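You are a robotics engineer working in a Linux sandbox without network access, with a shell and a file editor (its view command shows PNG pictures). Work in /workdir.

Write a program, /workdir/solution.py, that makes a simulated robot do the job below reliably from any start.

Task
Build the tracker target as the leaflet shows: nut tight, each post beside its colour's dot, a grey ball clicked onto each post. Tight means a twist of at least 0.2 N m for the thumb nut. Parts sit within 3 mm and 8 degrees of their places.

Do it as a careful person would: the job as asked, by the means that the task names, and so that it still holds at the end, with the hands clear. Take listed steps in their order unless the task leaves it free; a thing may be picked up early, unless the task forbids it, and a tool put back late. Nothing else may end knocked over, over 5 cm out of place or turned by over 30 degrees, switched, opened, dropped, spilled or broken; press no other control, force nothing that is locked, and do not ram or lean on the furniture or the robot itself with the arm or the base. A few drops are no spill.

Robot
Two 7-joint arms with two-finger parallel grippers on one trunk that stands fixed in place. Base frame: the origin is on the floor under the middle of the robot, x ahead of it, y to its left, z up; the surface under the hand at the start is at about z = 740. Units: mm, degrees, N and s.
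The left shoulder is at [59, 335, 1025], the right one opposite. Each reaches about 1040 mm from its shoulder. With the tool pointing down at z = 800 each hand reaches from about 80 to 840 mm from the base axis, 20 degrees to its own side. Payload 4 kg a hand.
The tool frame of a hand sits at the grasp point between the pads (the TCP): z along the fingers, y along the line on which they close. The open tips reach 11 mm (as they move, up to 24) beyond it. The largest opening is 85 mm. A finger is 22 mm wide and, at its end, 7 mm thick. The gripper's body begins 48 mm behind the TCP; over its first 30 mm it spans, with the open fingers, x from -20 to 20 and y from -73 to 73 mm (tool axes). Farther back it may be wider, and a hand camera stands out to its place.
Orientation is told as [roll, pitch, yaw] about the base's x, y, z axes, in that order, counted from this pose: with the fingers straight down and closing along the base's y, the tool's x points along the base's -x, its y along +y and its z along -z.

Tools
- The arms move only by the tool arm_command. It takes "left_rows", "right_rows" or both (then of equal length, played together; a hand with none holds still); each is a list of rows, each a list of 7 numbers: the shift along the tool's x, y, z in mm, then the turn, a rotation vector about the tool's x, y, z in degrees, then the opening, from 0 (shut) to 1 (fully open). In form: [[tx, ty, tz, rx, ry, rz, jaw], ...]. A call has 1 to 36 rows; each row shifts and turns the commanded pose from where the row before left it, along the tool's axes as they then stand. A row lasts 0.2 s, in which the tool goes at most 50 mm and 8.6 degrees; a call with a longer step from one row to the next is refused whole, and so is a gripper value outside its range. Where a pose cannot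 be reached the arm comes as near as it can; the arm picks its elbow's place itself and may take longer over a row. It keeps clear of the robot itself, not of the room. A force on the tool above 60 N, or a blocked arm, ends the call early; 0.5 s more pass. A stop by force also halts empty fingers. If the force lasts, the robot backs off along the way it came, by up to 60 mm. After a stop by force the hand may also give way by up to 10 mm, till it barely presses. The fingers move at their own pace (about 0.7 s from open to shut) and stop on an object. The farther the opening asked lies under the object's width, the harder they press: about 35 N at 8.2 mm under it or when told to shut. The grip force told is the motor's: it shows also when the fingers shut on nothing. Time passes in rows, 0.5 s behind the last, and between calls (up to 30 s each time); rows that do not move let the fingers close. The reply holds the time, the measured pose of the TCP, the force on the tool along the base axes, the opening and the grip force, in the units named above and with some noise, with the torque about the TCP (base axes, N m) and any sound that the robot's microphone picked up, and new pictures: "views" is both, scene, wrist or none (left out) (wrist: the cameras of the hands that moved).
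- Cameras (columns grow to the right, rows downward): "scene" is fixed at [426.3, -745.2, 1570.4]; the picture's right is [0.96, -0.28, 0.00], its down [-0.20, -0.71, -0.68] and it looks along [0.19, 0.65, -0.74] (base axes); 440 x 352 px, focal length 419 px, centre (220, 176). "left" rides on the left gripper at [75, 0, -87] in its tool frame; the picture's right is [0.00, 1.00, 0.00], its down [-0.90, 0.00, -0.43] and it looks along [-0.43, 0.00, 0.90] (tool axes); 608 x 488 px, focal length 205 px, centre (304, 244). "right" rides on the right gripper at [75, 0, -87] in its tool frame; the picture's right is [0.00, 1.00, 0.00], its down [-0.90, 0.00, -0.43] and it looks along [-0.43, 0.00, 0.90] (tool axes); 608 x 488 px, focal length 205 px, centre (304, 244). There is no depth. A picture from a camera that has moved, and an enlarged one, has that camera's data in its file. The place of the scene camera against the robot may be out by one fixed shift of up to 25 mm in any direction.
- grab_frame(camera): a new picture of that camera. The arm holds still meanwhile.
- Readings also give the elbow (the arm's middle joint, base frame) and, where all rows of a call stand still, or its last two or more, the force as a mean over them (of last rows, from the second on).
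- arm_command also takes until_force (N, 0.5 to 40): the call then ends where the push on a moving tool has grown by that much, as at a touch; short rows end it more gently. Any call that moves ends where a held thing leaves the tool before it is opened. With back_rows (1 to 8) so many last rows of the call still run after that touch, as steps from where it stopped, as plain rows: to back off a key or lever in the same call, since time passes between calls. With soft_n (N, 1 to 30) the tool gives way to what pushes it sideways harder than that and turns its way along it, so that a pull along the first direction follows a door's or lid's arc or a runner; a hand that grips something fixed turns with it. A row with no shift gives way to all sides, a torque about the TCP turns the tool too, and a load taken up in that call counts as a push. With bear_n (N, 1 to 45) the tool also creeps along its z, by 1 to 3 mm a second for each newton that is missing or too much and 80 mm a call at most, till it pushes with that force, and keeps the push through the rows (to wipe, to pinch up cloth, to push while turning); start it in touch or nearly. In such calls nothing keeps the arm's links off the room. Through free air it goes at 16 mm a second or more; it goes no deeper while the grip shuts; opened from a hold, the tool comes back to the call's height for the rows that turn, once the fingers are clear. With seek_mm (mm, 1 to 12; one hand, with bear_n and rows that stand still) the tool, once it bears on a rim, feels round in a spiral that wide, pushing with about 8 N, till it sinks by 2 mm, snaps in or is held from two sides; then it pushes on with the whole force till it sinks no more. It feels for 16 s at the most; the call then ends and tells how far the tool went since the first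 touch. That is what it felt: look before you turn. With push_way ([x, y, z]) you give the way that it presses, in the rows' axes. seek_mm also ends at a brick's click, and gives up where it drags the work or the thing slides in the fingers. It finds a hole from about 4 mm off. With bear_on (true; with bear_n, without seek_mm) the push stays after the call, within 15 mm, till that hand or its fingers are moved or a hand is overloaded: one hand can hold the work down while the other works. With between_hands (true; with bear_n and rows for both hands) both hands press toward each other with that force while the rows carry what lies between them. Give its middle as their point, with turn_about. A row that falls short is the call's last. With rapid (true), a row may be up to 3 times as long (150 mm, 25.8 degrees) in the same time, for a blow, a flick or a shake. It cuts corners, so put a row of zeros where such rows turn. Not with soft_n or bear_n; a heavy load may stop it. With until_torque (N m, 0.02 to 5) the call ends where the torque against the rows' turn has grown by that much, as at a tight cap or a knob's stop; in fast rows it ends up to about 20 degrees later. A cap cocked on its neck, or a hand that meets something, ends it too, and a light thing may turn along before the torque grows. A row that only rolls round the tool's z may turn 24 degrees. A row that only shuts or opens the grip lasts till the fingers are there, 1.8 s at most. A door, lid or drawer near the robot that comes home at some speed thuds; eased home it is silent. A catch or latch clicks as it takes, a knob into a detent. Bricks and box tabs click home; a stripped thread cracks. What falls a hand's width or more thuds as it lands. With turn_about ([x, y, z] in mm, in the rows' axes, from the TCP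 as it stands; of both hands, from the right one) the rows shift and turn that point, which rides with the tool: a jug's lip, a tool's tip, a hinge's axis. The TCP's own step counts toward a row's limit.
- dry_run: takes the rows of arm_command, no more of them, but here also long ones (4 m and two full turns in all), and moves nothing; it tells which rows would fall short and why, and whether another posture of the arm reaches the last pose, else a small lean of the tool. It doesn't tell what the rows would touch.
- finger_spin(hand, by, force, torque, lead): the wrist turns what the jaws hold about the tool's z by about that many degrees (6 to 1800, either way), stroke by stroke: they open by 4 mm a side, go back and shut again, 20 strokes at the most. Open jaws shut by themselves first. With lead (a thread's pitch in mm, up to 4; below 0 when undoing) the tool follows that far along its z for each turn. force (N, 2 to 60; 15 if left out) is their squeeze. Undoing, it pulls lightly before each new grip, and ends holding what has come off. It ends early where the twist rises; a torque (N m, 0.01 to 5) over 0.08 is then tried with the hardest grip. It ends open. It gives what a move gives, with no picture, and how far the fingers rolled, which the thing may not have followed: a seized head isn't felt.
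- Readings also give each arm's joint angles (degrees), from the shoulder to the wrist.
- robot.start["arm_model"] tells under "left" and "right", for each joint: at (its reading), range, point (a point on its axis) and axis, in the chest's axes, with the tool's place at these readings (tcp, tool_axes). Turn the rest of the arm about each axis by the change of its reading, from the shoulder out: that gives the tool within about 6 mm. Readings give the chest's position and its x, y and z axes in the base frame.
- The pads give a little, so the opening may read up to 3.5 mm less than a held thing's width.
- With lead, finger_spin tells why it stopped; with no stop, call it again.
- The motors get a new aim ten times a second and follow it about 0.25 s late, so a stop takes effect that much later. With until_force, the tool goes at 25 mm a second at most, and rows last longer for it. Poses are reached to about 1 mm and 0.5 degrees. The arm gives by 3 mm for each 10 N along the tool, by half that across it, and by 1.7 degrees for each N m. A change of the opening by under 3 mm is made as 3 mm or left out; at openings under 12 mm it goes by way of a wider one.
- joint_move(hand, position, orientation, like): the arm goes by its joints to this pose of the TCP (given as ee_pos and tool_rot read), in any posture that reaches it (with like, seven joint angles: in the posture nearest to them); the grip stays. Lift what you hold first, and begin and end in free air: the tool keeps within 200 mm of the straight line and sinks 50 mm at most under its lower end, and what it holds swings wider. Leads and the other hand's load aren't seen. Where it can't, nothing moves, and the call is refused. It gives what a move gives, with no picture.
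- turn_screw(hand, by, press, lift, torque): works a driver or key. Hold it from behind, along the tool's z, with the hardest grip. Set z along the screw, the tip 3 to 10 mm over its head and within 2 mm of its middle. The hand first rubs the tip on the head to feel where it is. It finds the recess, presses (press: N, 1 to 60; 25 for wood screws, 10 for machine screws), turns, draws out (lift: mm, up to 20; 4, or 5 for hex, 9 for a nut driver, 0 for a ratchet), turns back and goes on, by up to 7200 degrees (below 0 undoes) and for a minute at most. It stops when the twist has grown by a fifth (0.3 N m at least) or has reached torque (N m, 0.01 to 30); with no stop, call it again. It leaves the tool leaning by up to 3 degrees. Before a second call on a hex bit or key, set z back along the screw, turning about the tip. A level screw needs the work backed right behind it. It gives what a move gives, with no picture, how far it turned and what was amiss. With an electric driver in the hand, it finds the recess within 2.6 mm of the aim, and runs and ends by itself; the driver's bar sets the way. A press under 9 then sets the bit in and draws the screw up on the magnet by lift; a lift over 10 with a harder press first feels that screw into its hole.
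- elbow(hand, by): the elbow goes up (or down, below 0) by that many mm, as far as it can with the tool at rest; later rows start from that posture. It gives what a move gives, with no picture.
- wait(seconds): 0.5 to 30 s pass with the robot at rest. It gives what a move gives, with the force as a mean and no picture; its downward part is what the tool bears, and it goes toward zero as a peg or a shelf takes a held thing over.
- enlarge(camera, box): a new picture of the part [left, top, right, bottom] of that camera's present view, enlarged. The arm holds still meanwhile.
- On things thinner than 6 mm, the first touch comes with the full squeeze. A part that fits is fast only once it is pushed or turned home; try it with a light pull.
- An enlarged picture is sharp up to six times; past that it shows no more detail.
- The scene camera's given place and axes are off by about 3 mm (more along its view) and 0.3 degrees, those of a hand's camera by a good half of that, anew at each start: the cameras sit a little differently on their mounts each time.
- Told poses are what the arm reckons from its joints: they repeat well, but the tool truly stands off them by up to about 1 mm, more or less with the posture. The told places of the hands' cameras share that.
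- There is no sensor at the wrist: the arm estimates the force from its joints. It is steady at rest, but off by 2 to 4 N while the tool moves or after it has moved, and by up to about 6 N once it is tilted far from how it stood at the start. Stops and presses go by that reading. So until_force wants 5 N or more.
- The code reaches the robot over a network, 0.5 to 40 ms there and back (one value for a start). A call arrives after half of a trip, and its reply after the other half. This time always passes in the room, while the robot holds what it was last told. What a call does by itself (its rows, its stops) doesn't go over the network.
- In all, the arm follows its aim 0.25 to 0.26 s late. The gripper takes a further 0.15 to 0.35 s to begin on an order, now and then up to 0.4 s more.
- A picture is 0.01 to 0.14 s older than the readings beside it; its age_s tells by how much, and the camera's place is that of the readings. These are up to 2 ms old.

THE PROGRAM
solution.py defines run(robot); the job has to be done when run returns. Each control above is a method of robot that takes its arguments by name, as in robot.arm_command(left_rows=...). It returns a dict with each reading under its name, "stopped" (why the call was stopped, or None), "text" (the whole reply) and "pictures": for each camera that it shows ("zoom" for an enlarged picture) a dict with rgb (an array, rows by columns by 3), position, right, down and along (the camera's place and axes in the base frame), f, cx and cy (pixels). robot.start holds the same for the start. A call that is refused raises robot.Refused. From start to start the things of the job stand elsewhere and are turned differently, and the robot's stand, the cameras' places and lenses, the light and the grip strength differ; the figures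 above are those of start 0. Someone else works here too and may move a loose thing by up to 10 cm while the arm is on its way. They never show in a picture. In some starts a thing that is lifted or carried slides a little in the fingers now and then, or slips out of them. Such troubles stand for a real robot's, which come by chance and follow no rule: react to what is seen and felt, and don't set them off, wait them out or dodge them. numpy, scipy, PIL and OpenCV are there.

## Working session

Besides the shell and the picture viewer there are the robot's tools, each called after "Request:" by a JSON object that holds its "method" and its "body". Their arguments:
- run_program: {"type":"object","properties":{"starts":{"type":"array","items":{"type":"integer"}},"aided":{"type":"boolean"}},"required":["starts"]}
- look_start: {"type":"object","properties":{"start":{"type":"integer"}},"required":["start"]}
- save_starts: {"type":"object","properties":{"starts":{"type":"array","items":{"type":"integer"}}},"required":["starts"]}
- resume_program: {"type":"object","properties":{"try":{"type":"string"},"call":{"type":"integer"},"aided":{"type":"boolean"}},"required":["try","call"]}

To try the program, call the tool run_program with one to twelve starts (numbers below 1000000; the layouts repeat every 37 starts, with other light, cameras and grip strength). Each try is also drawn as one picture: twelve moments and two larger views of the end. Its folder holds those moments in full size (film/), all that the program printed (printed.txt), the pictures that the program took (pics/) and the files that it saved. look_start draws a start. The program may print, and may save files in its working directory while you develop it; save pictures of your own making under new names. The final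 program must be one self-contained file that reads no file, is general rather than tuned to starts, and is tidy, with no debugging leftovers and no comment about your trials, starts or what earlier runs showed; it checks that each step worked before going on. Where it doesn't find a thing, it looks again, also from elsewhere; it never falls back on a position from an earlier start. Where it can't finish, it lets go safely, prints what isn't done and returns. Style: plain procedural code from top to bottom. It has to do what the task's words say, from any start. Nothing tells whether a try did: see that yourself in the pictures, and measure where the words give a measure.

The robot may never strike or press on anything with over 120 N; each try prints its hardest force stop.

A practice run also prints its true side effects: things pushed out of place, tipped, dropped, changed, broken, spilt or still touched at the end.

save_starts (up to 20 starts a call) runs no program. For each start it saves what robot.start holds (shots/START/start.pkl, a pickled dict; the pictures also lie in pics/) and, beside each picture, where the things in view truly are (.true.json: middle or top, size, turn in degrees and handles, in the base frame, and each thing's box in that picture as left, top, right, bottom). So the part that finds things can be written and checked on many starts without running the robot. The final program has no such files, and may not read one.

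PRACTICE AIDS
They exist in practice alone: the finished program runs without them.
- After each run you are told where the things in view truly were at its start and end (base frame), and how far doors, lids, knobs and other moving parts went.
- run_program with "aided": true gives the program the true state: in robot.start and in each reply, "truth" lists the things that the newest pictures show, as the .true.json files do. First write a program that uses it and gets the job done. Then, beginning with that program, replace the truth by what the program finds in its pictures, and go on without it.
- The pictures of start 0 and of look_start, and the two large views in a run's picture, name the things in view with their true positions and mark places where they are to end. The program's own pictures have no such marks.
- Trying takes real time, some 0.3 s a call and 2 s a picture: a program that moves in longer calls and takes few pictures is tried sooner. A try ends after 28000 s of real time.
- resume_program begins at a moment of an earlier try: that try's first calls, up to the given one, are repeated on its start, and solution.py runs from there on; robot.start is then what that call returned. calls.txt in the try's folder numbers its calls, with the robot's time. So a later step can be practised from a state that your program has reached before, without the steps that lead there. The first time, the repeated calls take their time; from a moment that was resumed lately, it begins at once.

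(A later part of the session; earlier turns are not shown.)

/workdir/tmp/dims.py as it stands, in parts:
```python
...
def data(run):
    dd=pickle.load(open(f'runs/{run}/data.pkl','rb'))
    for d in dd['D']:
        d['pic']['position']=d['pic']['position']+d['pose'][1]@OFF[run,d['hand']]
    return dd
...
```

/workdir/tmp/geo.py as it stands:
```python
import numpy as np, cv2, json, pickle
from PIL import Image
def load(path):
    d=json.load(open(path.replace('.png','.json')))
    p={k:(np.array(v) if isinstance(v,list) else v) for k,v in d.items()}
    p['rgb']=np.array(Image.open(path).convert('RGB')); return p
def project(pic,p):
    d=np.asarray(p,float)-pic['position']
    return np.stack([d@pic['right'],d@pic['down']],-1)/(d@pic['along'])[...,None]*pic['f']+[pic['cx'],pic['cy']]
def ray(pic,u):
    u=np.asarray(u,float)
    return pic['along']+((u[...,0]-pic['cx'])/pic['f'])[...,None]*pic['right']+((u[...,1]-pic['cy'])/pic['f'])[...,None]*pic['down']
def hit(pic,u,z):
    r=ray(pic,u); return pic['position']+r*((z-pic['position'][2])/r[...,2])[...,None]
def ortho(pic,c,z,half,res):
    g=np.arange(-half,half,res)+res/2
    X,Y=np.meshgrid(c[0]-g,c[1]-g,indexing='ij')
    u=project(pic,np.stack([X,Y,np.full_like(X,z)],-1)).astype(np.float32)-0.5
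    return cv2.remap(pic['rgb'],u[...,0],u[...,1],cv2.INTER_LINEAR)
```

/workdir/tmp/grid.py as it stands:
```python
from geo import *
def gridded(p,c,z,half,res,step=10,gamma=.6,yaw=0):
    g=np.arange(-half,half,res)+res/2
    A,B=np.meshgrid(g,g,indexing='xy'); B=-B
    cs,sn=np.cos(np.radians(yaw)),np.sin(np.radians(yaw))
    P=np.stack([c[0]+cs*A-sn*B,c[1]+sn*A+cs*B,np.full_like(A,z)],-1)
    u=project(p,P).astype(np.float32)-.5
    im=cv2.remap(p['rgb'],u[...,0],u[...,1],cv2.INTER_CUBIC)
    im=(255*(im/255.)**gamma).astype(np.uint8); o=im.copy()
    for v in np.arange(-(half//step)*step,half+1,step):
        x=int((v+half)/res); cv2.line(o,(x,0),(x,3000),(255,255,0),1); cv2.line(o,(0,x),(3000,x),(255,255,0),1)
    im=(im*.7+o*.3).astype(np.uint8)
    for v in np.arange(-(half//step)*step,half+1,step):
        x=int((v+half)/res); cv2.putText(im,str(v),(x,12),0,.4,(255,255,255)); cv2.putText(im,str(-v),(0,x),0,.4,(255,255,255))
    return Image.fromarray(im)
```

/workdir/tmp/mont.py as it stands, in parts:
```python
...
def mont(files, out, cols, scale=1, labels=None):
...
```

View /workdir/tmp/a.png

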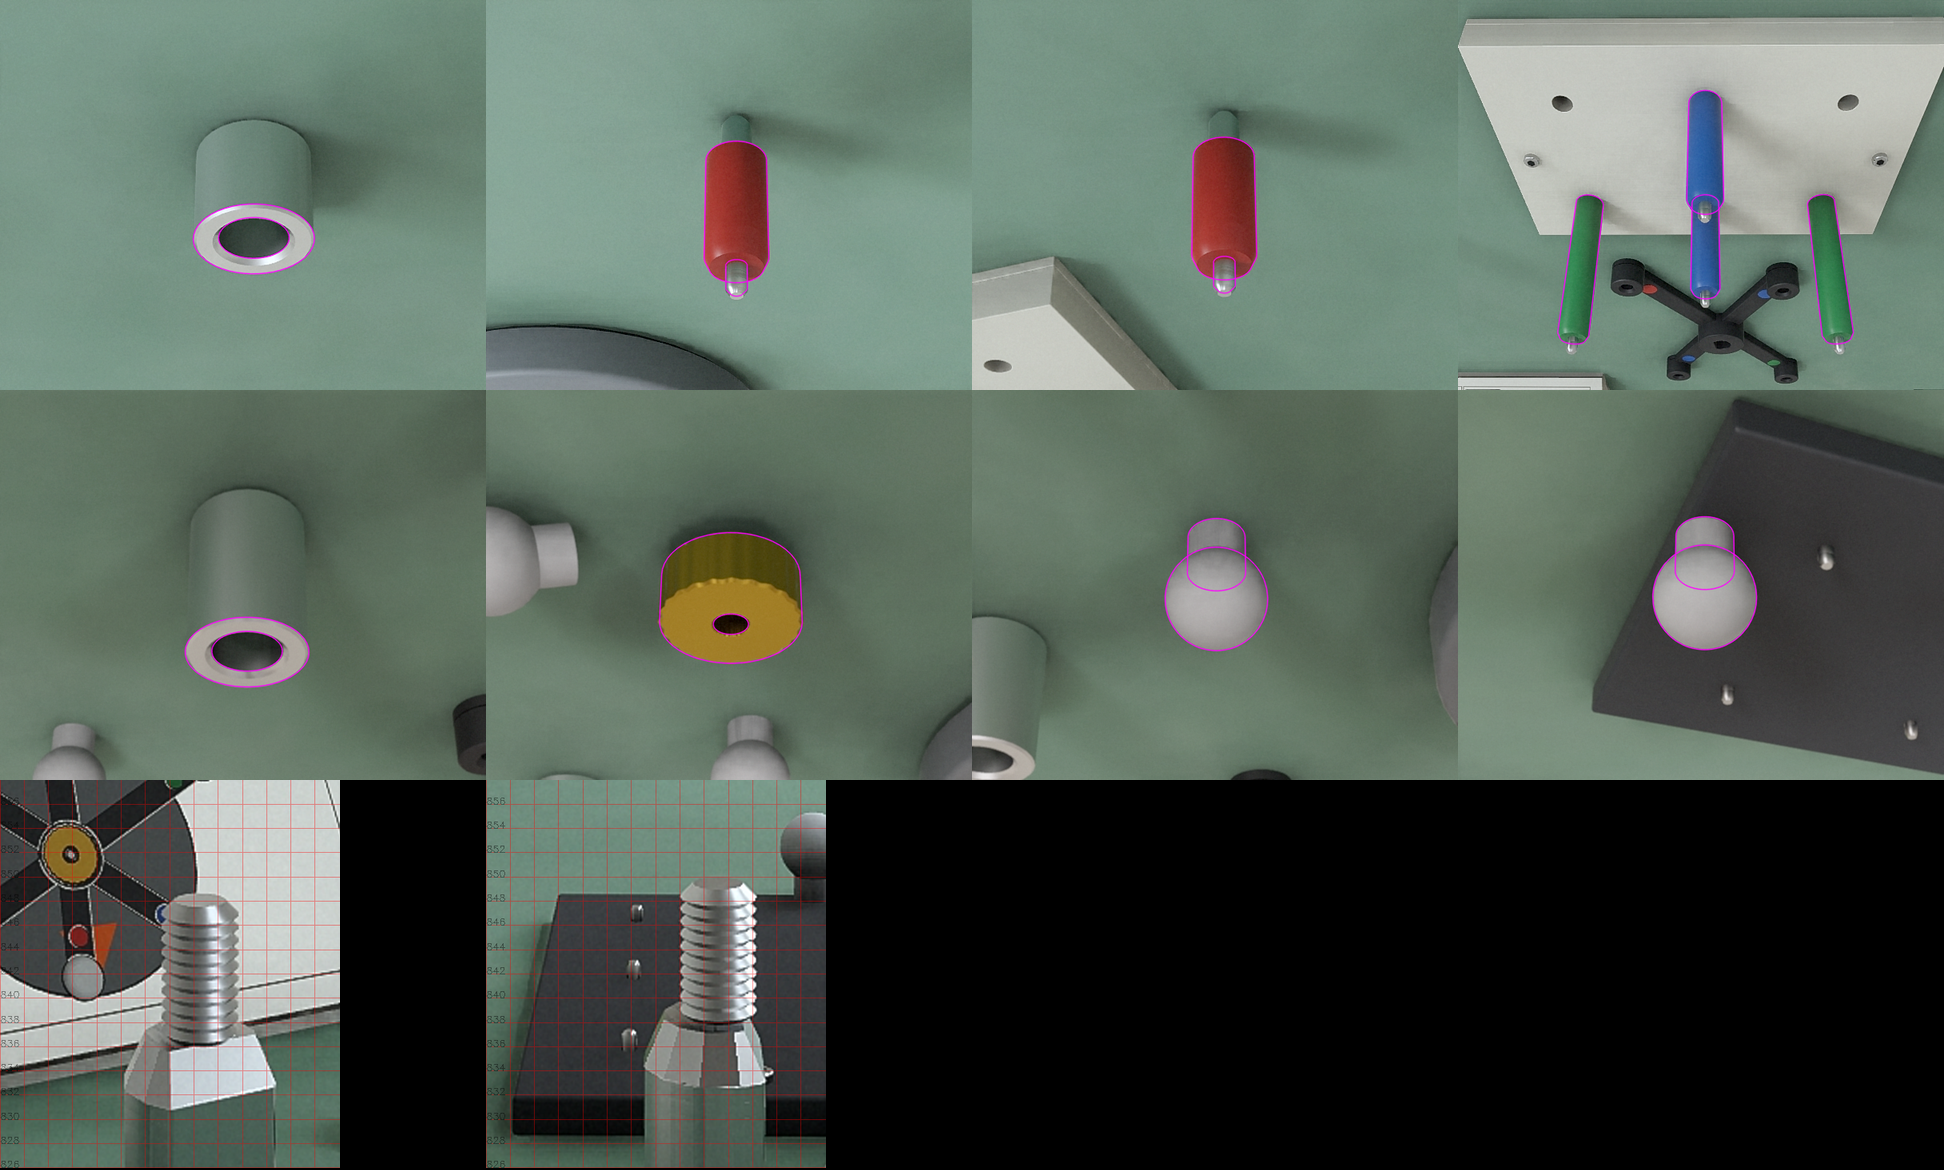

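```bash
cd /workdir; cat > tmp/lib1.py <<'E'
import numpy as np, pickle
from scipy.spatial.transform import Rotation as Rot
R0 = np.diag([-1.0, 1.0, -1.0])
S = {}
LOG = open('log.txt', 'w')
def log(*a): print(*a, file=LOG, flush=True)
def rot_of(rpy): return Rot.from_euler('xyz', rpy, degrees=True).as_matrix() @ R0
def pose(h): return np.array(S['r'][h+'_ee_pos']), rot_of(S['r'][h+'_tool_rot'])
def tool(az, tilt):
    return Rot.from_euler('ZY', [az, -tilt], degrees=True).as_matrix() @ np.diag([1., -1, -1])
def jmove(robot, h, p, R):
    rpy = Rot.from_matrix(R @ R0).as_euler('xyz', degrees=True)
    S['r'] = robot.joint_move(hand=h, position=[float(v) for v in p], orientation=rpy.tolist())
    S[h] = (np.array(p, float), R)
def move(robot, h, p, R, jaw, step=40, turn=8, **kw):
    p0, Rc = S[h]
    rv = Rot.from_matrix(Rc.T @ R).as_rotvec(degrees=True)
    n = int(max(1, np.ceil(np.linalg.norm(p - p0) / step), np.ceil(np.linalg.norm(rv) / turn)))
    rows = []
    for k in range(n):
        rows.append([*(Rc.T @ (np.array(p) - p0) / n), *(rv / n), jaw])
        Rc = Rc @ Rot.from_rotvec(rv / n, degrees=True).as_matrix()
    rows = [[float(v) for v in r] for r in rows]
    for a in range(0, n, 36):
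        S['r'] = robot.arm_command(**{h+'_rows': rows[a:a+36]}, **kw)
    q, Q = pose(h)
    S[h] = (np.array(p, float), R) if not S['r']['stopped'] and np.linalg.norm(q-p) < 4 else (q, Q)
    log('move', h, np.round(p,1), 'err', np.round(q-p,2), np.round(Rot.from_matrix(Q@R.T).as_rotvec(degrees=True),2), S['r']['stopped'], S['r']['time'], S['r'][h+'_force'], S['r'][h+'_width'], S['r'][h+'_joint angles'])
    return S['r']
def project(pic, p):
    d = np.asarray(p) - pic['position']
    return np.array([d @ pic['right'], d @ pic['down']]) / (d @ pic['along']) * pic['f'] + [pic['cx'], pic['cy']]
CAM = np.array([75., 0, -87.5]); AL = np.array([-0.4305, 0, 0.9026])
def zoom_at(robot, h, p, half):
    q, Q = pose(h)
    c = q + Q @ CAM
    pic = dict(position=c, right=Q@[0,1,0], down=Q@[-.903,0,-.43], along=Q@AL, f=205.2, cx=304, cy=244)
    u = project(pic, p); s = max(50.7, half * 205.2 / ((p - c) @ pic['along']))
    u = np.clip(u, [s, s*.8], [608-s, 488-s*.8])
    return robot.enlarge(camera=h, box=[int(u[0]-s), int(u[1]-s*.8), int(u[0]+s), int(u[1]+s*.8)])['pictures']['zoom']
E
cat tmp/lib1.py > solution.py; cat >> solution.py <<'E'
def run(robot):
    S['r'] = robot.start
    D = []
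    def keep(tag, h, pic): D.append(dict(tag=tag, hand=h, pic=pic, pose=pose(h), width=S['r'][h+'_width']))
    def view(tag, h, p, half, R, off):
        p = np.array(p, float)
        move(robot, h, p - R @ off, R, 1)
        S['r'] = robot.wait(seconds=.5)
        keep(tag, h, zoom_at(robot, h, p, half))
    T = robot.start['truth']
    m = np.mean([t['centre'] for t in T if t['name'] == 'medium post'], 0)
    B = m + [20, -300, 0]; B[2] = 756
    for h, s in (('left', 1), ('right', -1)):
        jmove(robot, h, np.array([400, s*330, 1000.]), tool(0,0))
        keep('fingers', h, robot.enlarge(camera=h, box=[194,220,414,396])['pictures']['zoom'])
    for h, s in (('left', 1), ('right', -1)):
        A = B + [-45,0,0]
        move(robot, h, A + [0,0,170], tool(0,0), 1)
        for az, tilt, off in ((0,10,[75,0,260]),(-s*90,10,[75,0,260]),(0,0,[75,0,120]),(-s*90,0,[75,0,120]),(0,0,[50,110,130]),(0,0,[50,-110,130]),(-s*30,35,[0,0,140]),(-s*30,55,[0,0,140]),(-s*90,35,[100,0,140]),(-s*30,35,[50,0,60]),(-s*30,35,[0,0,250])):
            view('arrow', h, A, 30, tool(az, tilt), off)
        R = tool(-s*30, 20); P = A + [-60, s*100, 150]
        move(robot, h, P, R, 1)
        log('down 1 mm steps')
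        for k in range(1,13): move(robot, h, P - [0,0,k], R, 1)
        log('down 10 mm steps, slow')
        for k in range(1,6): move(robot, h, P - [0,0,12+10*k], R, 1, step=2)
        log('down 5 mm steps, until')
        for k in range(1,6): move(robot, h, P - [0,0,62+5*k], R, 1, step=2, until_force=8)
        move(robot, h, P, R, 1)
        move(robot, h, np.array([400, s*330, 1000.]), tool(0,0), 1)
        keep('fingers', h, robot.enlarge(camera=h, box=[194,220,414,396])['pictures']['zoom'])
    pickle.dump(dict(D=D, T=T), open('data.pkl', 'wb'))
E
```

```text
(no output)
```

Request:
{"method": "run_program", "body": {"starts": [9,22,24], "aided": true}}

```text
start 9: the program ran to its end; ended at 151 s after 124 calls; force stops 0; side effects: none; picture: runs/009_start9/film.png
truly, at the start (base frame, mm): short spacer middle [671.0, 151.0, 750.0], turned -145.0 degrees; four-armed star middle [775.0, 316.0, 748.0], turned 13.0 degrees; long spacer middle [699.0, -131.0, 755.0], turned -114.0 degrees; two-armed bar middle [778.0, -7.0, 748.0], turned -33.0 degrees; long post middle [637.0, 355.0, 784.0], turned -90.0 degrees; medium post middle [583.0, 305.0, 774.0], turned -90.0 degrees; short post middle [513.0, 101.0, 760.0], turned -35.0 degrees; medium post middle [637.0, 305.0, 774.0], turned -90.0 degrees; long post middle [637.0, 255.0, 784.0], turned -90.0 degrees; short post middle [528.0, 438.0, 760.0], turned 96.0 degrees; thumb nut middle [589.0, -123.0, 747.0], turned -26.0 degrees; marker ball middle [648.0, -97.0, 752.0], turned 37.0 degrees; marker ball middle [593.0, -164.0, 748.0], turned -167.0 degrees; marker ball middle [588.0, -368.0, 760.0], turned -43.0 degrees; marker ball middle [792.0, -146.0, 752.0], turned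 -23.0 degrees; marker ball middle [773.0, -216.0, 752.0], turned -55.0 degrees
truly, at the end (base frame, mm): short spacer middle [671.0, 151.0, 750.0], turned -145.0 degrees; four-armed star middle [775.0, 316.0, 748.0], turned 13.0 degrees; long spacer middle [699.0, -131.0, 755.0], turned -114.0 degrees; two-armed bar middle [778.0, -7.0, 748.0], turned -33.0 degrees; long post middle [637.0, 355.0, 784.0], turned -90.0 degrees; medium post middle [583.0, 305.0, 774.0], turned -90.0 degrees; short post middle [513.0, 101.0, 760.0], turned -35.0 degrees; medium post middle [637.0, 305.0, 774.0], turned -90.0 degrees; long post middle [637.0, 255.0, 784.0], turned -90.0 degrees; short post middle [528.0, 438.0, 760.0], turned 96.0 degrees; thumb nut middle [589.0, -123.0, 747.0], turned -26.0 degrees; marker ball middle [648.0, -97.0, 752.0], turned 37.0 degrees; marker ball middle [593.0, -164.0, 748.0], turned -167.0 degrees; marker ball middle [588.0, -368.0, 760.0], turned -43.0 degrees; marker ball middle [792.0, -146.0, 752.0], turned -23.0 degrees; marker ball middle [773.0, -216.0, 752.0], turned -55.0 degrees

start 22: the program ran to its end; ended at 153 s after 124 calls; force stops 0; side effects: none; picture: runs/009_start22/film.png
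truly, at the start (base frame, mm): short spacer middle [456.0, 144.0, 750.0], turned 44.0 degrees; four-armed star middle [725.0, 189.0, 748.0], turned 164.0 degrees; long spacer middle [709.0, -149.0, 755.0], turned -129.0 degrees; two-armed bar middle [698.0, 10.0, 748.0], turned 11.0 degrees; long post middle [587.0, 205.0, 784.0], turned -90.0 degrees; medium post middle [533.0, 155.0, 774.0], turned -90.0 degrees; short post middle [400.0, 33.0, 760.0], turned 154.0 degrees; medium post middle [587.0, 155.0, 774.0], turned -90.0 degrees; long post middle [587.0, 105.0, 784.0], turned -90.0 degrees; short post middle [432.0, 218.0, 760.0], turned 9.0 degrees; thumb nut middle [588.0, -269.0, 747.0], turned 20.0 degrees; marker ball middle [406.0, -282.0, 752.0], turned -150.0 degrees; marker ball middle [524.0, -320.0, 752.0], turned -43.0 degrees; marker ball middle [356.0, -447.0, 752.0], turned 18.0 degrees; marker ball middle [629.0, -319.0, 752.0], turned -74.0 degrees; marker ball middle [552.0, -403.0, 760.0], turned -16.0 degrees
truly, at the end (base frame, mm): short spacer middle [456.0, 144.0, 750.0], turned 44.0 degrees; four-armed star middle [725.0, 189.0, 748.0], turned 164.0 degrees; long spacer middle [709.0, -149.0, 755.0], turned -129.0 degrees; two-armed bar middle [698.0, 10.0, 748.0], turned 11.0 degrees; long post middle [587.0, 205.0, 784.0], turned -90.0 degrees; medium post middle [533.0, 155.0, 774.0], turned -90.0 degrees; short post middle [400.0, 33.0, 760.0], turned 154.0 degrees; medium post middle [587.0, 155.0, 774.0], turned -90.0 degrees; long post middle [587.0, 105.0, 784.0], turned -90.0 degrees; short post middle [432.0, 218.0, 760.0], turned 9.0 degrees; thumb nut middle [588.0, -269.0, 747.0], turned 20.0 degrees; marker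 ball middle [406.0, -282.0, 752.0], turned -150.0 degrees; marker ball middle [524.0, -320.0, 752.0], turned -43.0 degrees; marker ball middle [356.0, -447.0, 752.0], turned 18.0 degrees; marker ball middle [629.0, -319.0, 752.0], turned -74.0 degrees; marker ball middle [552.0, -403.0, 760.0], turned -16.0 degrees

start 24: the program ran to its end; ended at 149 s after 124 calls; force stops 0; side effects: none; picture: runs/009_start24/film.png
truly, at the start (base frame, mm): short spacer middle [712.0, 66.0, 750.0], turned -79.0 degrees; four-armed star middle [726.0, 254.0, 748.0], turned 20.0 degrees; long spacer middle [627.0, -96.0, 755.0], turned -39.0 degrees; two-armed bar middle [453.0, -69.0, 748.0], turned -177.0 degrees; long post middle [587.0, 355.0, 784.0], turned -90.0 degrees; medium post middle [533.0, 305.0, 774.0], turned -90.0 degrees; short post middle [401.0, 264.0, 760.0], turned 42.0 degrees; medium post middle [587.0, 305.0, 774.0], turned -90.0 degrees; long post middle [587.0, 255.0, 784.0], turned -90.0 degrees; short post middle [381.0, 356.0, 760.0], turned 150.0 degrees; thumb nut middle [701.0, 21.0, 747.0], turned -13.0 degrees; marker ball middle [476.0, -186.0, 752.0], turned 32.0 degrees; marker ball middle [456.0, -332.0, 752.0], turned 135.0 degrees; marker ball middle [476.0, -419.0, 752.0], turned -162.0 degrees; marker ball middle [587.0, -245.0, 760.0], turned -90.0 degrees; marker ball middle [515.0, -310.0, 760.0], turned 122.0 degrees
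truly, at the end (base frame, mm): short spacer middle [712.0, 66.0, 750.0], turned -79.0 degrees; four-armed star middle [726.0, 254.0, 748.0], turned 20.0 degrees; long spacer middle [627.0, -96.0, 755.0], turned -39.0 degrees; two-armed bar middle [453.0, -69.0, 748.0], turned -177.0 degrees; long post middle [587.0, 355.0, 784.0], turned -90.0 degrees; medium post middle [533.0, 305.0, 774.0], turned -90.0 degrees; short post middle [401.0, 264.0, 760.0], turned 42.0 degrees; medium post middle [587.0, 305.0, 774.0], turned -90.0 degrees; long post middle [587.0, 255.0, 784.0], turned -90.0 degrees; short post middle [381.0, 356.0, 760.0], turned 150.0 degrees; thumb nut middle [701.0, 21.0, 747.0], turned -13.0 degrees; marker ball middle [476.0, -186.0, 752.0], turned 32.0 degrees; marker ball middle [456.0, -332.0, 752.0], turned 135.0 degrees; marker ball middle [476.0, -419.0, 752.0], turned -162.0 degrees; marker ball middle [587.0, -245.0, 760.0], turned -90.0 degrees; marker ball middle [515.0, -310.0, 760.0], turned 122.0 degrees
```

```bash
cd /workdir; head -42 runs/009_start9/log.txt | cut -c1-170
```

```text
move left [585.   5. 926.] err [-0.2 -0.2 -0.7] [ 0.2  0.2 -0. ] None 18.1 [-0.4, 0.6, 0.2] 85.1 [35.1, 47.9, 8.1, 55.4, -6.1, 77.3, -28.2]
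move left [466.   5. 999.] err [-0.39 -0.4   0.17] [-0.1  -0.    0.08] None 19.5 [0.2, 0.5, 0.7] 85.1 [49.5, 25.5, 10.7, 83.4, 2.0, 63.8, -41.0]
move left [585. 124. 999.] err [ 0.    0.39 -0.13] [-0.   -0.1  -0.18] None 23.6 [0.3, 1.2, 0.4] 85.1 [9.8, 35.4, -11.7, 67.3, -2.8, 74.5, 71.6]
move left [510.   5. 876.] err [ 0.4  0.3 -0.3] [ 0.1 -0.3  0. ] None 27.6 [-0.1, 0.8, 0.9] 85.1 [42.8, 41.8, 12.7, 78.0, -9.4, 61.0, -28.7]
move left [585.  80. 876.] err [ 0.5 -0.4 -0.7] [ 0.1 -0.1 -0.2] None 31.6 [0.1, 0.1, -0.1] 85.1 [20.6, 45.8, -9.6, 70.2, 7.7, 64.5, 59.6]
move left [535. 115. 886.] err [ 0.2 -0.7  0.5] [-0.  -0.2 -0.1] None 35.6 [0.4, 0.1, -1.0] 85.1 [31.7, 37.1, 12.3, 85.0, -8.6, 58.6, -17.3]
move left [ 535. -105.  886.] err [ 0.1 -0.3  0.1] [ 0.1 -0.1 -0.3] None 39.1 [-0.5, 1.0, -1.3] 85.1 [47.3, 53.8, 12.8, 50.9, -10.5, 76.1, -36.9]
move left [515.5  45.2 870.7] err [-0.26 -1.15 -0.88] [-0.17 -0.13  0.14] None 42.8 [-0.7, 1.2, 1.6] 85.1 [35.9, 28.5, 3.8, 121.4, 0.8, -5.0, -4.0]
move left [485.7  62.3 836.3] err [-0.68 -0.94 -0.3 ] [0.   0.12 0.12] None 45.5 [-1.5, 0.7, 2.1] 85.1 [38.0, 44.5, 4.9, 143.9, -2.0, -63.0, -4.6]
move left [585.  167.2 813.3] err [-0.2  -0.82 -1.72] [-0.1 -0.  -0. ] None 49.5 [0.9, -0.2, 1.9] 85.1 [5.4, 49.2, 11.8, 90.0, 125.4, -58.3, -50.4]
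move left [519.7  42.7 776.5] err [ 0.17 -0.79 -1.07] [-0.12 -0.05  0.04] None 53.0 [-0.8, 1.7, 1.7] 85.1 [49.0, 44.4, 22.5, 123.3, 28.8, -24.0, -37.8]
move left [460.8  76.7 960.8] err [-0.42 -0.4  -0.89] [-0.01 -0.34 -0.08] None 55.7 [-1.4, 1.4, 0.8] 85.1 [21.5, 11.2, -14.1, 125.0, 31.7, 10.3, -33.9]
move left [525. 105. 906.] err [-0.6 -0.3 -1. ] [-0.18 -0.13 -0.23] None 58.6 [-1.3, 0.3, 1.1] 85.1 [8.0, 27.0, -23.0, 106.7, 18.6, 29.0, -11.4]
down 1 mm steps
move left [525. 105. 905.] err [-0.6 -0.3  0.2] [-0.18 -0.13 -0.23] None 59.4 [-1.3, 0.2, 1.1] 85.1 [8.0, 27.0, -23.0, 106.7, 18.6, 29.0, -11.4]
move left [525. 105. 904.] err [-0.3 -0.5  0. ] [-0.18 -0.13 -0.23] None 60.1 [-1.3, 0.3, 1.5] 85.1 [8.0, 27.2, -22.9, 106.7, 18.7, 28.8, -11.4]
move left [525. 105. 903.] err [-0.3 -0.4 -0.4] [-0.18 -0.13 -0.23] None 60.8 [-1.3, -0.4, 1.4] 85.1 [8.1, 27.3, -22.8, 106.8, 18.8, 28.6, -11.5]
move left [525. 105. 902.] err [-0.3 -0.5 -0.2] [-0.18 -0.13 -0.23] None 61.5 [-0.8, -0.2, 1.6] 85.1 [8.2, 27.3, -22.7, 106.9, 18.8, 28.4, -11.6]
move left [525. 105. 901.] err [-0.6 -0.6 -0.4] [-0.18 -0.13 -0.23] None 62.2 [-0.8, -0.4, 2.0] 85.1 [8.3, 27.4, -22.6, 107.0, 18.9, 28.3, -11.7]
move left [525. 105. 900.] err [-0.4 -0.4 -0.6] [-0.18 -0.13 -0.23] None 63.0 [-0.4, 0.0, 1.9] 85.1 [8.3, 27.5, -22.5, 107.1, 19.0, 28.1, -11.7]
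move left [525. 105. 899.] err [-0.4 -0.5  0.4] [-0.18 -0.13 -0.23] None 63.7 [-0.6, 0.2, 2.0] 85.1 [8.3, 27.5, -22.5, 107.1, 19.0, 28.1, -11.7]
move left [525. 105. 898.] err [-0.1 -0.5  0.4] [-0.18 -0.13 -0.23] None 64.4 [-0.8, 0.6, 2.1] 85.1 [8.4, 27.6, -22.4, 107.1, 19.1, 27.9, -11.8]
move left [525. 105. 897.] err [-0.1 -0.4  0.1] [-0.18 -0.13 -0.23] None 65.1 [-0.5, 0.6, 1.9] 85.1 [8.5, 27.7, -22.3, 107.2, 19.1, 27.7, -11.9]
move left [525. 105. 896.] err [-0.2 -0.5  0.2] [-0.18 -0.13 -0.23] None 65.8 [-0.4, 0.5, 2.2] 85.1 [8.6, 27.8, -22.2, 107.3, 19.2, 27.5, -11.9]
move left [525. 105. 895.] err [-0.3 -0.3  0. ] [-0.18 -0.13 -0.23] None 66.5 [-0.8, 0.7, 2.0] 85.1 [8.6, 27.9, -22.1, 107.4, 19.3, 27.3, -12.0]
move left [525. 105. 894.] err [-0.3 -0.5 -0.2] [-0.18 -0.13 -0.23] None 67.2 [-0.9, 0.7, 2.1] 85.1 [8.7, 28.0, -22.0, 107.5, 19.4, 27.1, -12.1]
down 10 mm steps, slow
move left [525. 105. 884.] err [-0.4 -0.9 -0.3] [-0.26 -0.08 -0.27] None 68.8 [-0.8, 1.0, 2.0] 85.1 [9.5, 29.0, -21.0, 108.2, 20.1, 25.4, -12.8]
move left [525. 105. 874.] err [ 0.3 -0.1 -0.2] [-0.18 -0.13 -0.23] None 70.3 [-0.5, 0.1, 1.6] 85.1 [10.1, 29.9, -20.0, 108.8, 20.8, 23.8, -13.3]
move left [525. 105. 864.] err [-0.3 -0.3 -0.5] [-0.26 -0.08 -0.27] None 71.8 [-0.1, 0.5, 2.0] 85.1 [11.0, 30.8, -18.9, 109.6, 21.4, 22.0, -14.0]
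move left [525. 105. 854.] err [-0.2 -0.3 -0.1] [-0.18 -0.13 -0.23] None 73.3 [-0.9, 0.3, 1.2] 85.1 [11.8, 31.8, -17.8, 110.1, 22.0, 20.4, -14.6]
move left [525. 105. 844.] err [ 0.1 -0.3 -0.6] [-0.18 -0.13 -0.23] None 74.8 [0.1, -0.3, 0.6] 85.1 [12.7, 32.9, -16.6, 110.7, 22.6, 18.6, -15.2]
down 5 mm steps, until
move left [525. 105. 839.] err [-0.3 -0.5 -0.3] [-0.18 -0.13 -0.23] None 76.0 [0.3, -0.5, 0.5] 85.1 [13.1, 33.3, -16.0, 111.0, 22.9, 17.8, -15.5]
move left [525. 105. 834.] err [-0.5 -0.4 -1. ] [-0.18 -0.13 -0.23] None 77.1 [-0.5, -0.2, 1.3] 85.1 [13.7, 33.9, -15.3, 111.3, 23.2, 16.8, -15.9]
move left [525. 105. 829.] err [-0.5 -0.1 -1.3] [-0.18 -0.13 -0.23] None 78.2 [-1.0, -0.1, 1.2] 85.1 [14.1, 34.5, -14.7, 111.5, 23.4, 15.9, -16.1]
move left [525. 105. 824.] err [-0.1 -0.5 -1.3] [-0.18 -0.13 -0.23] None 79.5 [-1.3, -0.1, 1.3] 85.1 [14.6, 35.0, -14.0, 111.8, 23.7, 15.0, -16.4]
move left [525. 105. 819.] err [-0.2 -0.7 -1.4] [-0.18 -0.13 -0.23] None 80.6 [-1.5, -0.2, 2.0] 85.1 [15.0, 35.6, -13.4, 111.9, 23.9, 14.2, -16.6]
move left [525. 105. 906.] err [-0.7 -0.1 -1. ] [-0.18 -0.13 -0.23] None 81.7 [0.3, -0.7, 1.3] 85.1 [8.3, 26.9, -22.5, 106.8, 18.2, 28.8, -11.0]
move left [ 400.  330. 1000.] err [-0.4 -0.3 -1.3] [-0.3 -0.2 -0.2] None 83.8 [0.6, -0.5, 0.2] 85.1 [-14.9, 8.1, -16.6, 107.4, 2.3, 64.6, -2.3]
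move right [585.   5. 926.] err [ 0.2 -1.   0.3] [-0.2  0.1  0.2] None 87.1 [-1.0, -0.5, 1.0] 85.1 [35.8, 48.6, 8.3, 53.8, -6.2, 78.1, -28.8]
move right [466.   5. 999.] err [ 0.31 -0.5   0.47] [0.2  0.   0.13] None 89.1 [1.5, -0.3, 0.8] 85.1 [50.2, 26.3, 10.8, 82.1, 1.8, 64.3, -41.3]
```

```bash
cd /workdir; cat > tmp/bundle.py <<'E'
import sys,glob; sys.path.insert(0,'tmp')
from grid import *; from mont import *
from scipy.optimize import least_squares
from scipy.spatial.transform import Rotation as Rot
def corners(p):
    im=p['rgb'].astype(float); f=im[...,0]-im[...,2]
    f=cv2.resize(f,None,fx=4,fy=4,interpolation=cv2.INTER_LINEAR)
    k=((f>np.percentile(f,99.5)/2)&(cv2.resize(im[...,0]-1.3*im[...,1],None,fx=4,fy=4)>-15)).astype(np.uint8)
    c=max(cv2.findContours(k,cv2.RETR_EXTERNAL,cv2.CHAIN_APPROX_NONE)[0],key=cv2.contourArea)
    a,tri=cv2.minEnclosingTriangle(c); 
    if cv2.contourArea(c)/a<.93: return None
    tri=tri[:,0]; c=c[:,0].astype(float)
    L=[]
    for i in range(3):
        a,b=tri[i],tri[(i+1)%3]; t=(b-a)/np.linalg.norm(b-a); s=(c-a)@t/np.linalg.norm(b-a); e=abs((c-a)@[-t[1],t[0]])
        q=c[(s>.1)&(s<.9)&(e<12)]; mu=q.mean(0); n=np.linalg.svd(q-mu,full_matrices=False)[2][1]; L.append([*n,-n@mu])
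    tri=np.array([np.cross(L[i],L[i-1]) for i in range(3)]); tri=(tri[:,:2]/tri[:,2:]+.5)/4
    w=hit(p,tri,756); o=np.argsort(w[:,0]); o=[o[0],*sorted(o[1:],key=lambda i:w[i,1])]
    return tri[o],w[o]
def adj(p,R,x):
    Q=R@Rot.from_rotvec(x[3:6],degrees=True).as_matrix()@R.T
    return dict(p,position=p['position']+R@x[:3],right=Q@p['right'],down=Q@p['down'],along=Q@p['along'],f=p['f']*(1+x[6]/100))
if __name__=='__main__':
 out={}
 for run in ('009_start9','009_start22','009_start24'):
  dd=pickle.load(open(f'runs/{run}/data.pkl','rb')); D=dd['D']
  m=np.mean([t['centre'] for t in dd['T'] if t['name']=='medium post'],0)
  for h in ('left','right'):
    V=[]
    for d in D:
        if d['hand']==h and d['tag']=='arrow':
            c=corners(d['pic'])
            if c is not None and np.linalg.norm(c[1].mean(0)[:2]-m[:2]-[-23,-300])<15: V.append((d['pic'],*c,d['pose']))
    def res(x,wk):
        r=[]
        for p,tri,w,(q,R) in V:
            P=np.c_[x[8:14].reshape(3,2),np.full(3,x[14])]
            p2=adj(p,R,x); n=(project(p2,P)-[p['cx'],p['cy']])/p2['f']; u=n*(1+x[7]*(n**2).sum(1,keepdims=True))*p2['f']+[p['cx'],p['cy']]
            e=(u-tri)*((P[0]-p['position'])@p['along'])/p['f']
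            r.append(np.r_[e.mean(0),5*(e-e.mean(0)).ravel()])
        return np.r_[np.concatenate(r),x[3:6]*.5,x[:3]*.02,x[7]*wk]
    for wk in (1000,.1):
        s=least_squares(res,np.r_[np.zeros(8),V[0][2][:,:2].ravel(),756],args=(wk,))
        print(run,h,len(V),np.round(s.x[:8],3),np.round(s.x[8:14].reshape(3,2)-m[:2],1).tolist(),s.x[14].round(2),'rms',np.round(s.fun[:-7].reshape(-1,8)[:,:2].std(),2),np.round(s.fun[:-7].reshape(-1,8)[:,2:].std()/5,3))
        if wk>1: out[run,h]=s.x[:7]
 pickle.dump(out,open('tmp/cal.pkl','wb'))
E
python3 tmp/bundle.py
```

```text
009_start9 left 10 [ 0.928 -0.198  0.007  0.164 -0.179  0.159 -0.678 -0.   ] [[-37.5, -299.7], [-15.9, -313.3], [-15.8, -286.1]] 756.91 rms 0.11 0.014
009_start9 left 10 [ 0.934 -0.205  0.108  0.164 -0.189  0.159 -0.7   -0.001] [[-37.5, -299.7], [-15.9, -313.3], [-15.8, -286.1]] 756.9 rms 0.11 0.014
009_start9 right 11 [ 0.377 -0.116  0.453  0.077 -0.079  0.052 -0.289 -0.   ] [[-37.3, -299.5], [-15.7, -313.2], [-15.6, -286.0]] 756.34 rms 0.13 0.018
009_start9 right 11 [ 0.394 -0.091  0.719  0.08  -0.106  0.055 -0.356 -0.002] [[-37.3, -299.5], [-15.6, -313.2], [-15.6, -286.0]] 756.32 rms 0.13 0.016
009_start22 left 11 [-1.066  1.26   1.756  0.036 -0.172 -0.136 -0.28   0.   ] [[-37.6, -300.0], [-15.9, -313.6], [-15.9, -286.4]] 757.19 rms 0.13 0.012
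009_start22 left 11 [-1.072e+00  1.262e+00  1.675e+00  3.500e-02 -1.630e-01 -1.360e-01
 -2.570e-01  1.000e-03] [[-37.6, -300.0], [-15.9, -313.6], [-15.9, -286.4]] 757.2 rms 0.12 0.012
009_start22 right 11 [ 0.775  2.679 -3.107  0.146 -0.246  0.024 -0.07  -0.   ] [[-36.5, -299.6], [-14.8, -313.2], [-14.7, -286.0]] 756.47 rms 0.1 0.011
009_start22 right 11 [ 0.775  2.68  -3.105  0.146 -0.246  0.024 -0.07  -0.   ] [[-36.5, -299.6], [-14.8, -313.2], [-14.7, -286.0]] 756.47 rms 0.1 0.011
009_start24 left 11 [ 0.725  0.02   1.019 -0.068 -0.159 -0.055 -0.257  0.   ] [[-37.6, -300.0], [-15.8, -313.6], [-15.8, -286.3]] 756.63 rms 0.12 0.013
009_start24 left 11 [ 0.713  0.038  0.831 -0.066 -0.14  -0.053 -0.209  0.001] [[-37.6, -300.0], [-15.8, -313.6], [-15.9, -286.3]] 756.66 rms 0.12 0.012
009_start24 right 11 [-2.513 -0.422 -0.093 -0.234  0.202 -0.063 -0.13  -0.   ] [[-38.8, -300.4], [-17.1, -314.0], [-17.1, -286.7]] 756.4 rms 0.22 0.014
009_start24 right 11 [-2.509 -0.418 -0.042 -0.234  0.197 -0.063 -0.143 -0.   ] [[-38.8, -300.4], [-17.1, -314.0], [-17.1, -286.7]] 756.39 rms 0.22 0.014
```

```bash
cd /workdir; cat > tmp/t.py <<'E'
import sys; sys.path.insert(0,'tmp')
from dims import *; from bundle import adj
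cal=pickle.load(open('tmp/cal.pkl','rb'))
ims=[]
for run in ('009_start9','009_start22'):
    D=pickle.load(open(f'runs/{run}/data.pkl','rb'))['D']
    d=D[0] if run=='009_start9' else D[1]
    q,R=d['pose']; p=adj(d['pic'],R,cal[run,d['hand']])
    for s in (1,-1):
        X,Z=np.meshgrid(np.arange(-20,20,.08),np.arange(-30,20,.08))
        P=q+X[...,None]*R[:,0]+Z[...,None]*R[:,2]+s*d['width']/2*R[:,1]
        u=project(p,P).astype(np.float32)-.5
        im=cv2.remap(p['rgb'],u[...,0],u[...,1],cv2.INTER_CUBIC); im=(255*(im/255.)**.5).astype(np.uint8)
        for v in (-11,0,11): x=int((v+20)/.08); cv2.line(im,(x,0),(x,999),(255,255,0),1)
        for v in (-26.5,0,11): x=int((v+30)/.08); cv2.line(im,(0,x),(999,x),(255,255,0),1)
        ims.append(Image.fromarray(im))
for run in ('009_start9','009_start22'):
    D=pickle.load(open(f'runs/{run}/data.pkl','rb'))['D']
    d=D[0] if run=='009_start9' else D[1]
    q,R=d['pose']; p=adj(d['pic'],R,cal[run,d['hand']])
    for s in (1,-1):
        X,Z=np.meshgrid(np.arange(-20,20,.08),np.arange(-30,20,.08))
        P=q+s*(X+d['width']/2)[...,None]*R[:,1]+Z[...,None]*R[:,2]+11*R[:,0]
        u=project(p,P).astype(np.float32)-.5
        im=cv2.remap(p['rgb'],u[...,0],u[...,1],cv2.INTER_CUBIC); im=(255*(im/255.)**.5).astype(np.uint8)
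        for v in (0,7): x=int((v+20)/.08); cv2.line(im,(x,0),(x,999),(255,255,0),1)
        for v in (-26.5,0,11): x=int((v+30)/.08); cv2.line(im,(0,x),(999,x),(255,255,0),1)
        ims.append(Image.fromarray(im))
mont(ims,'tmp/a.png',4,.8)
E
python3 tmp/t.py
```

```text
(no output)
```

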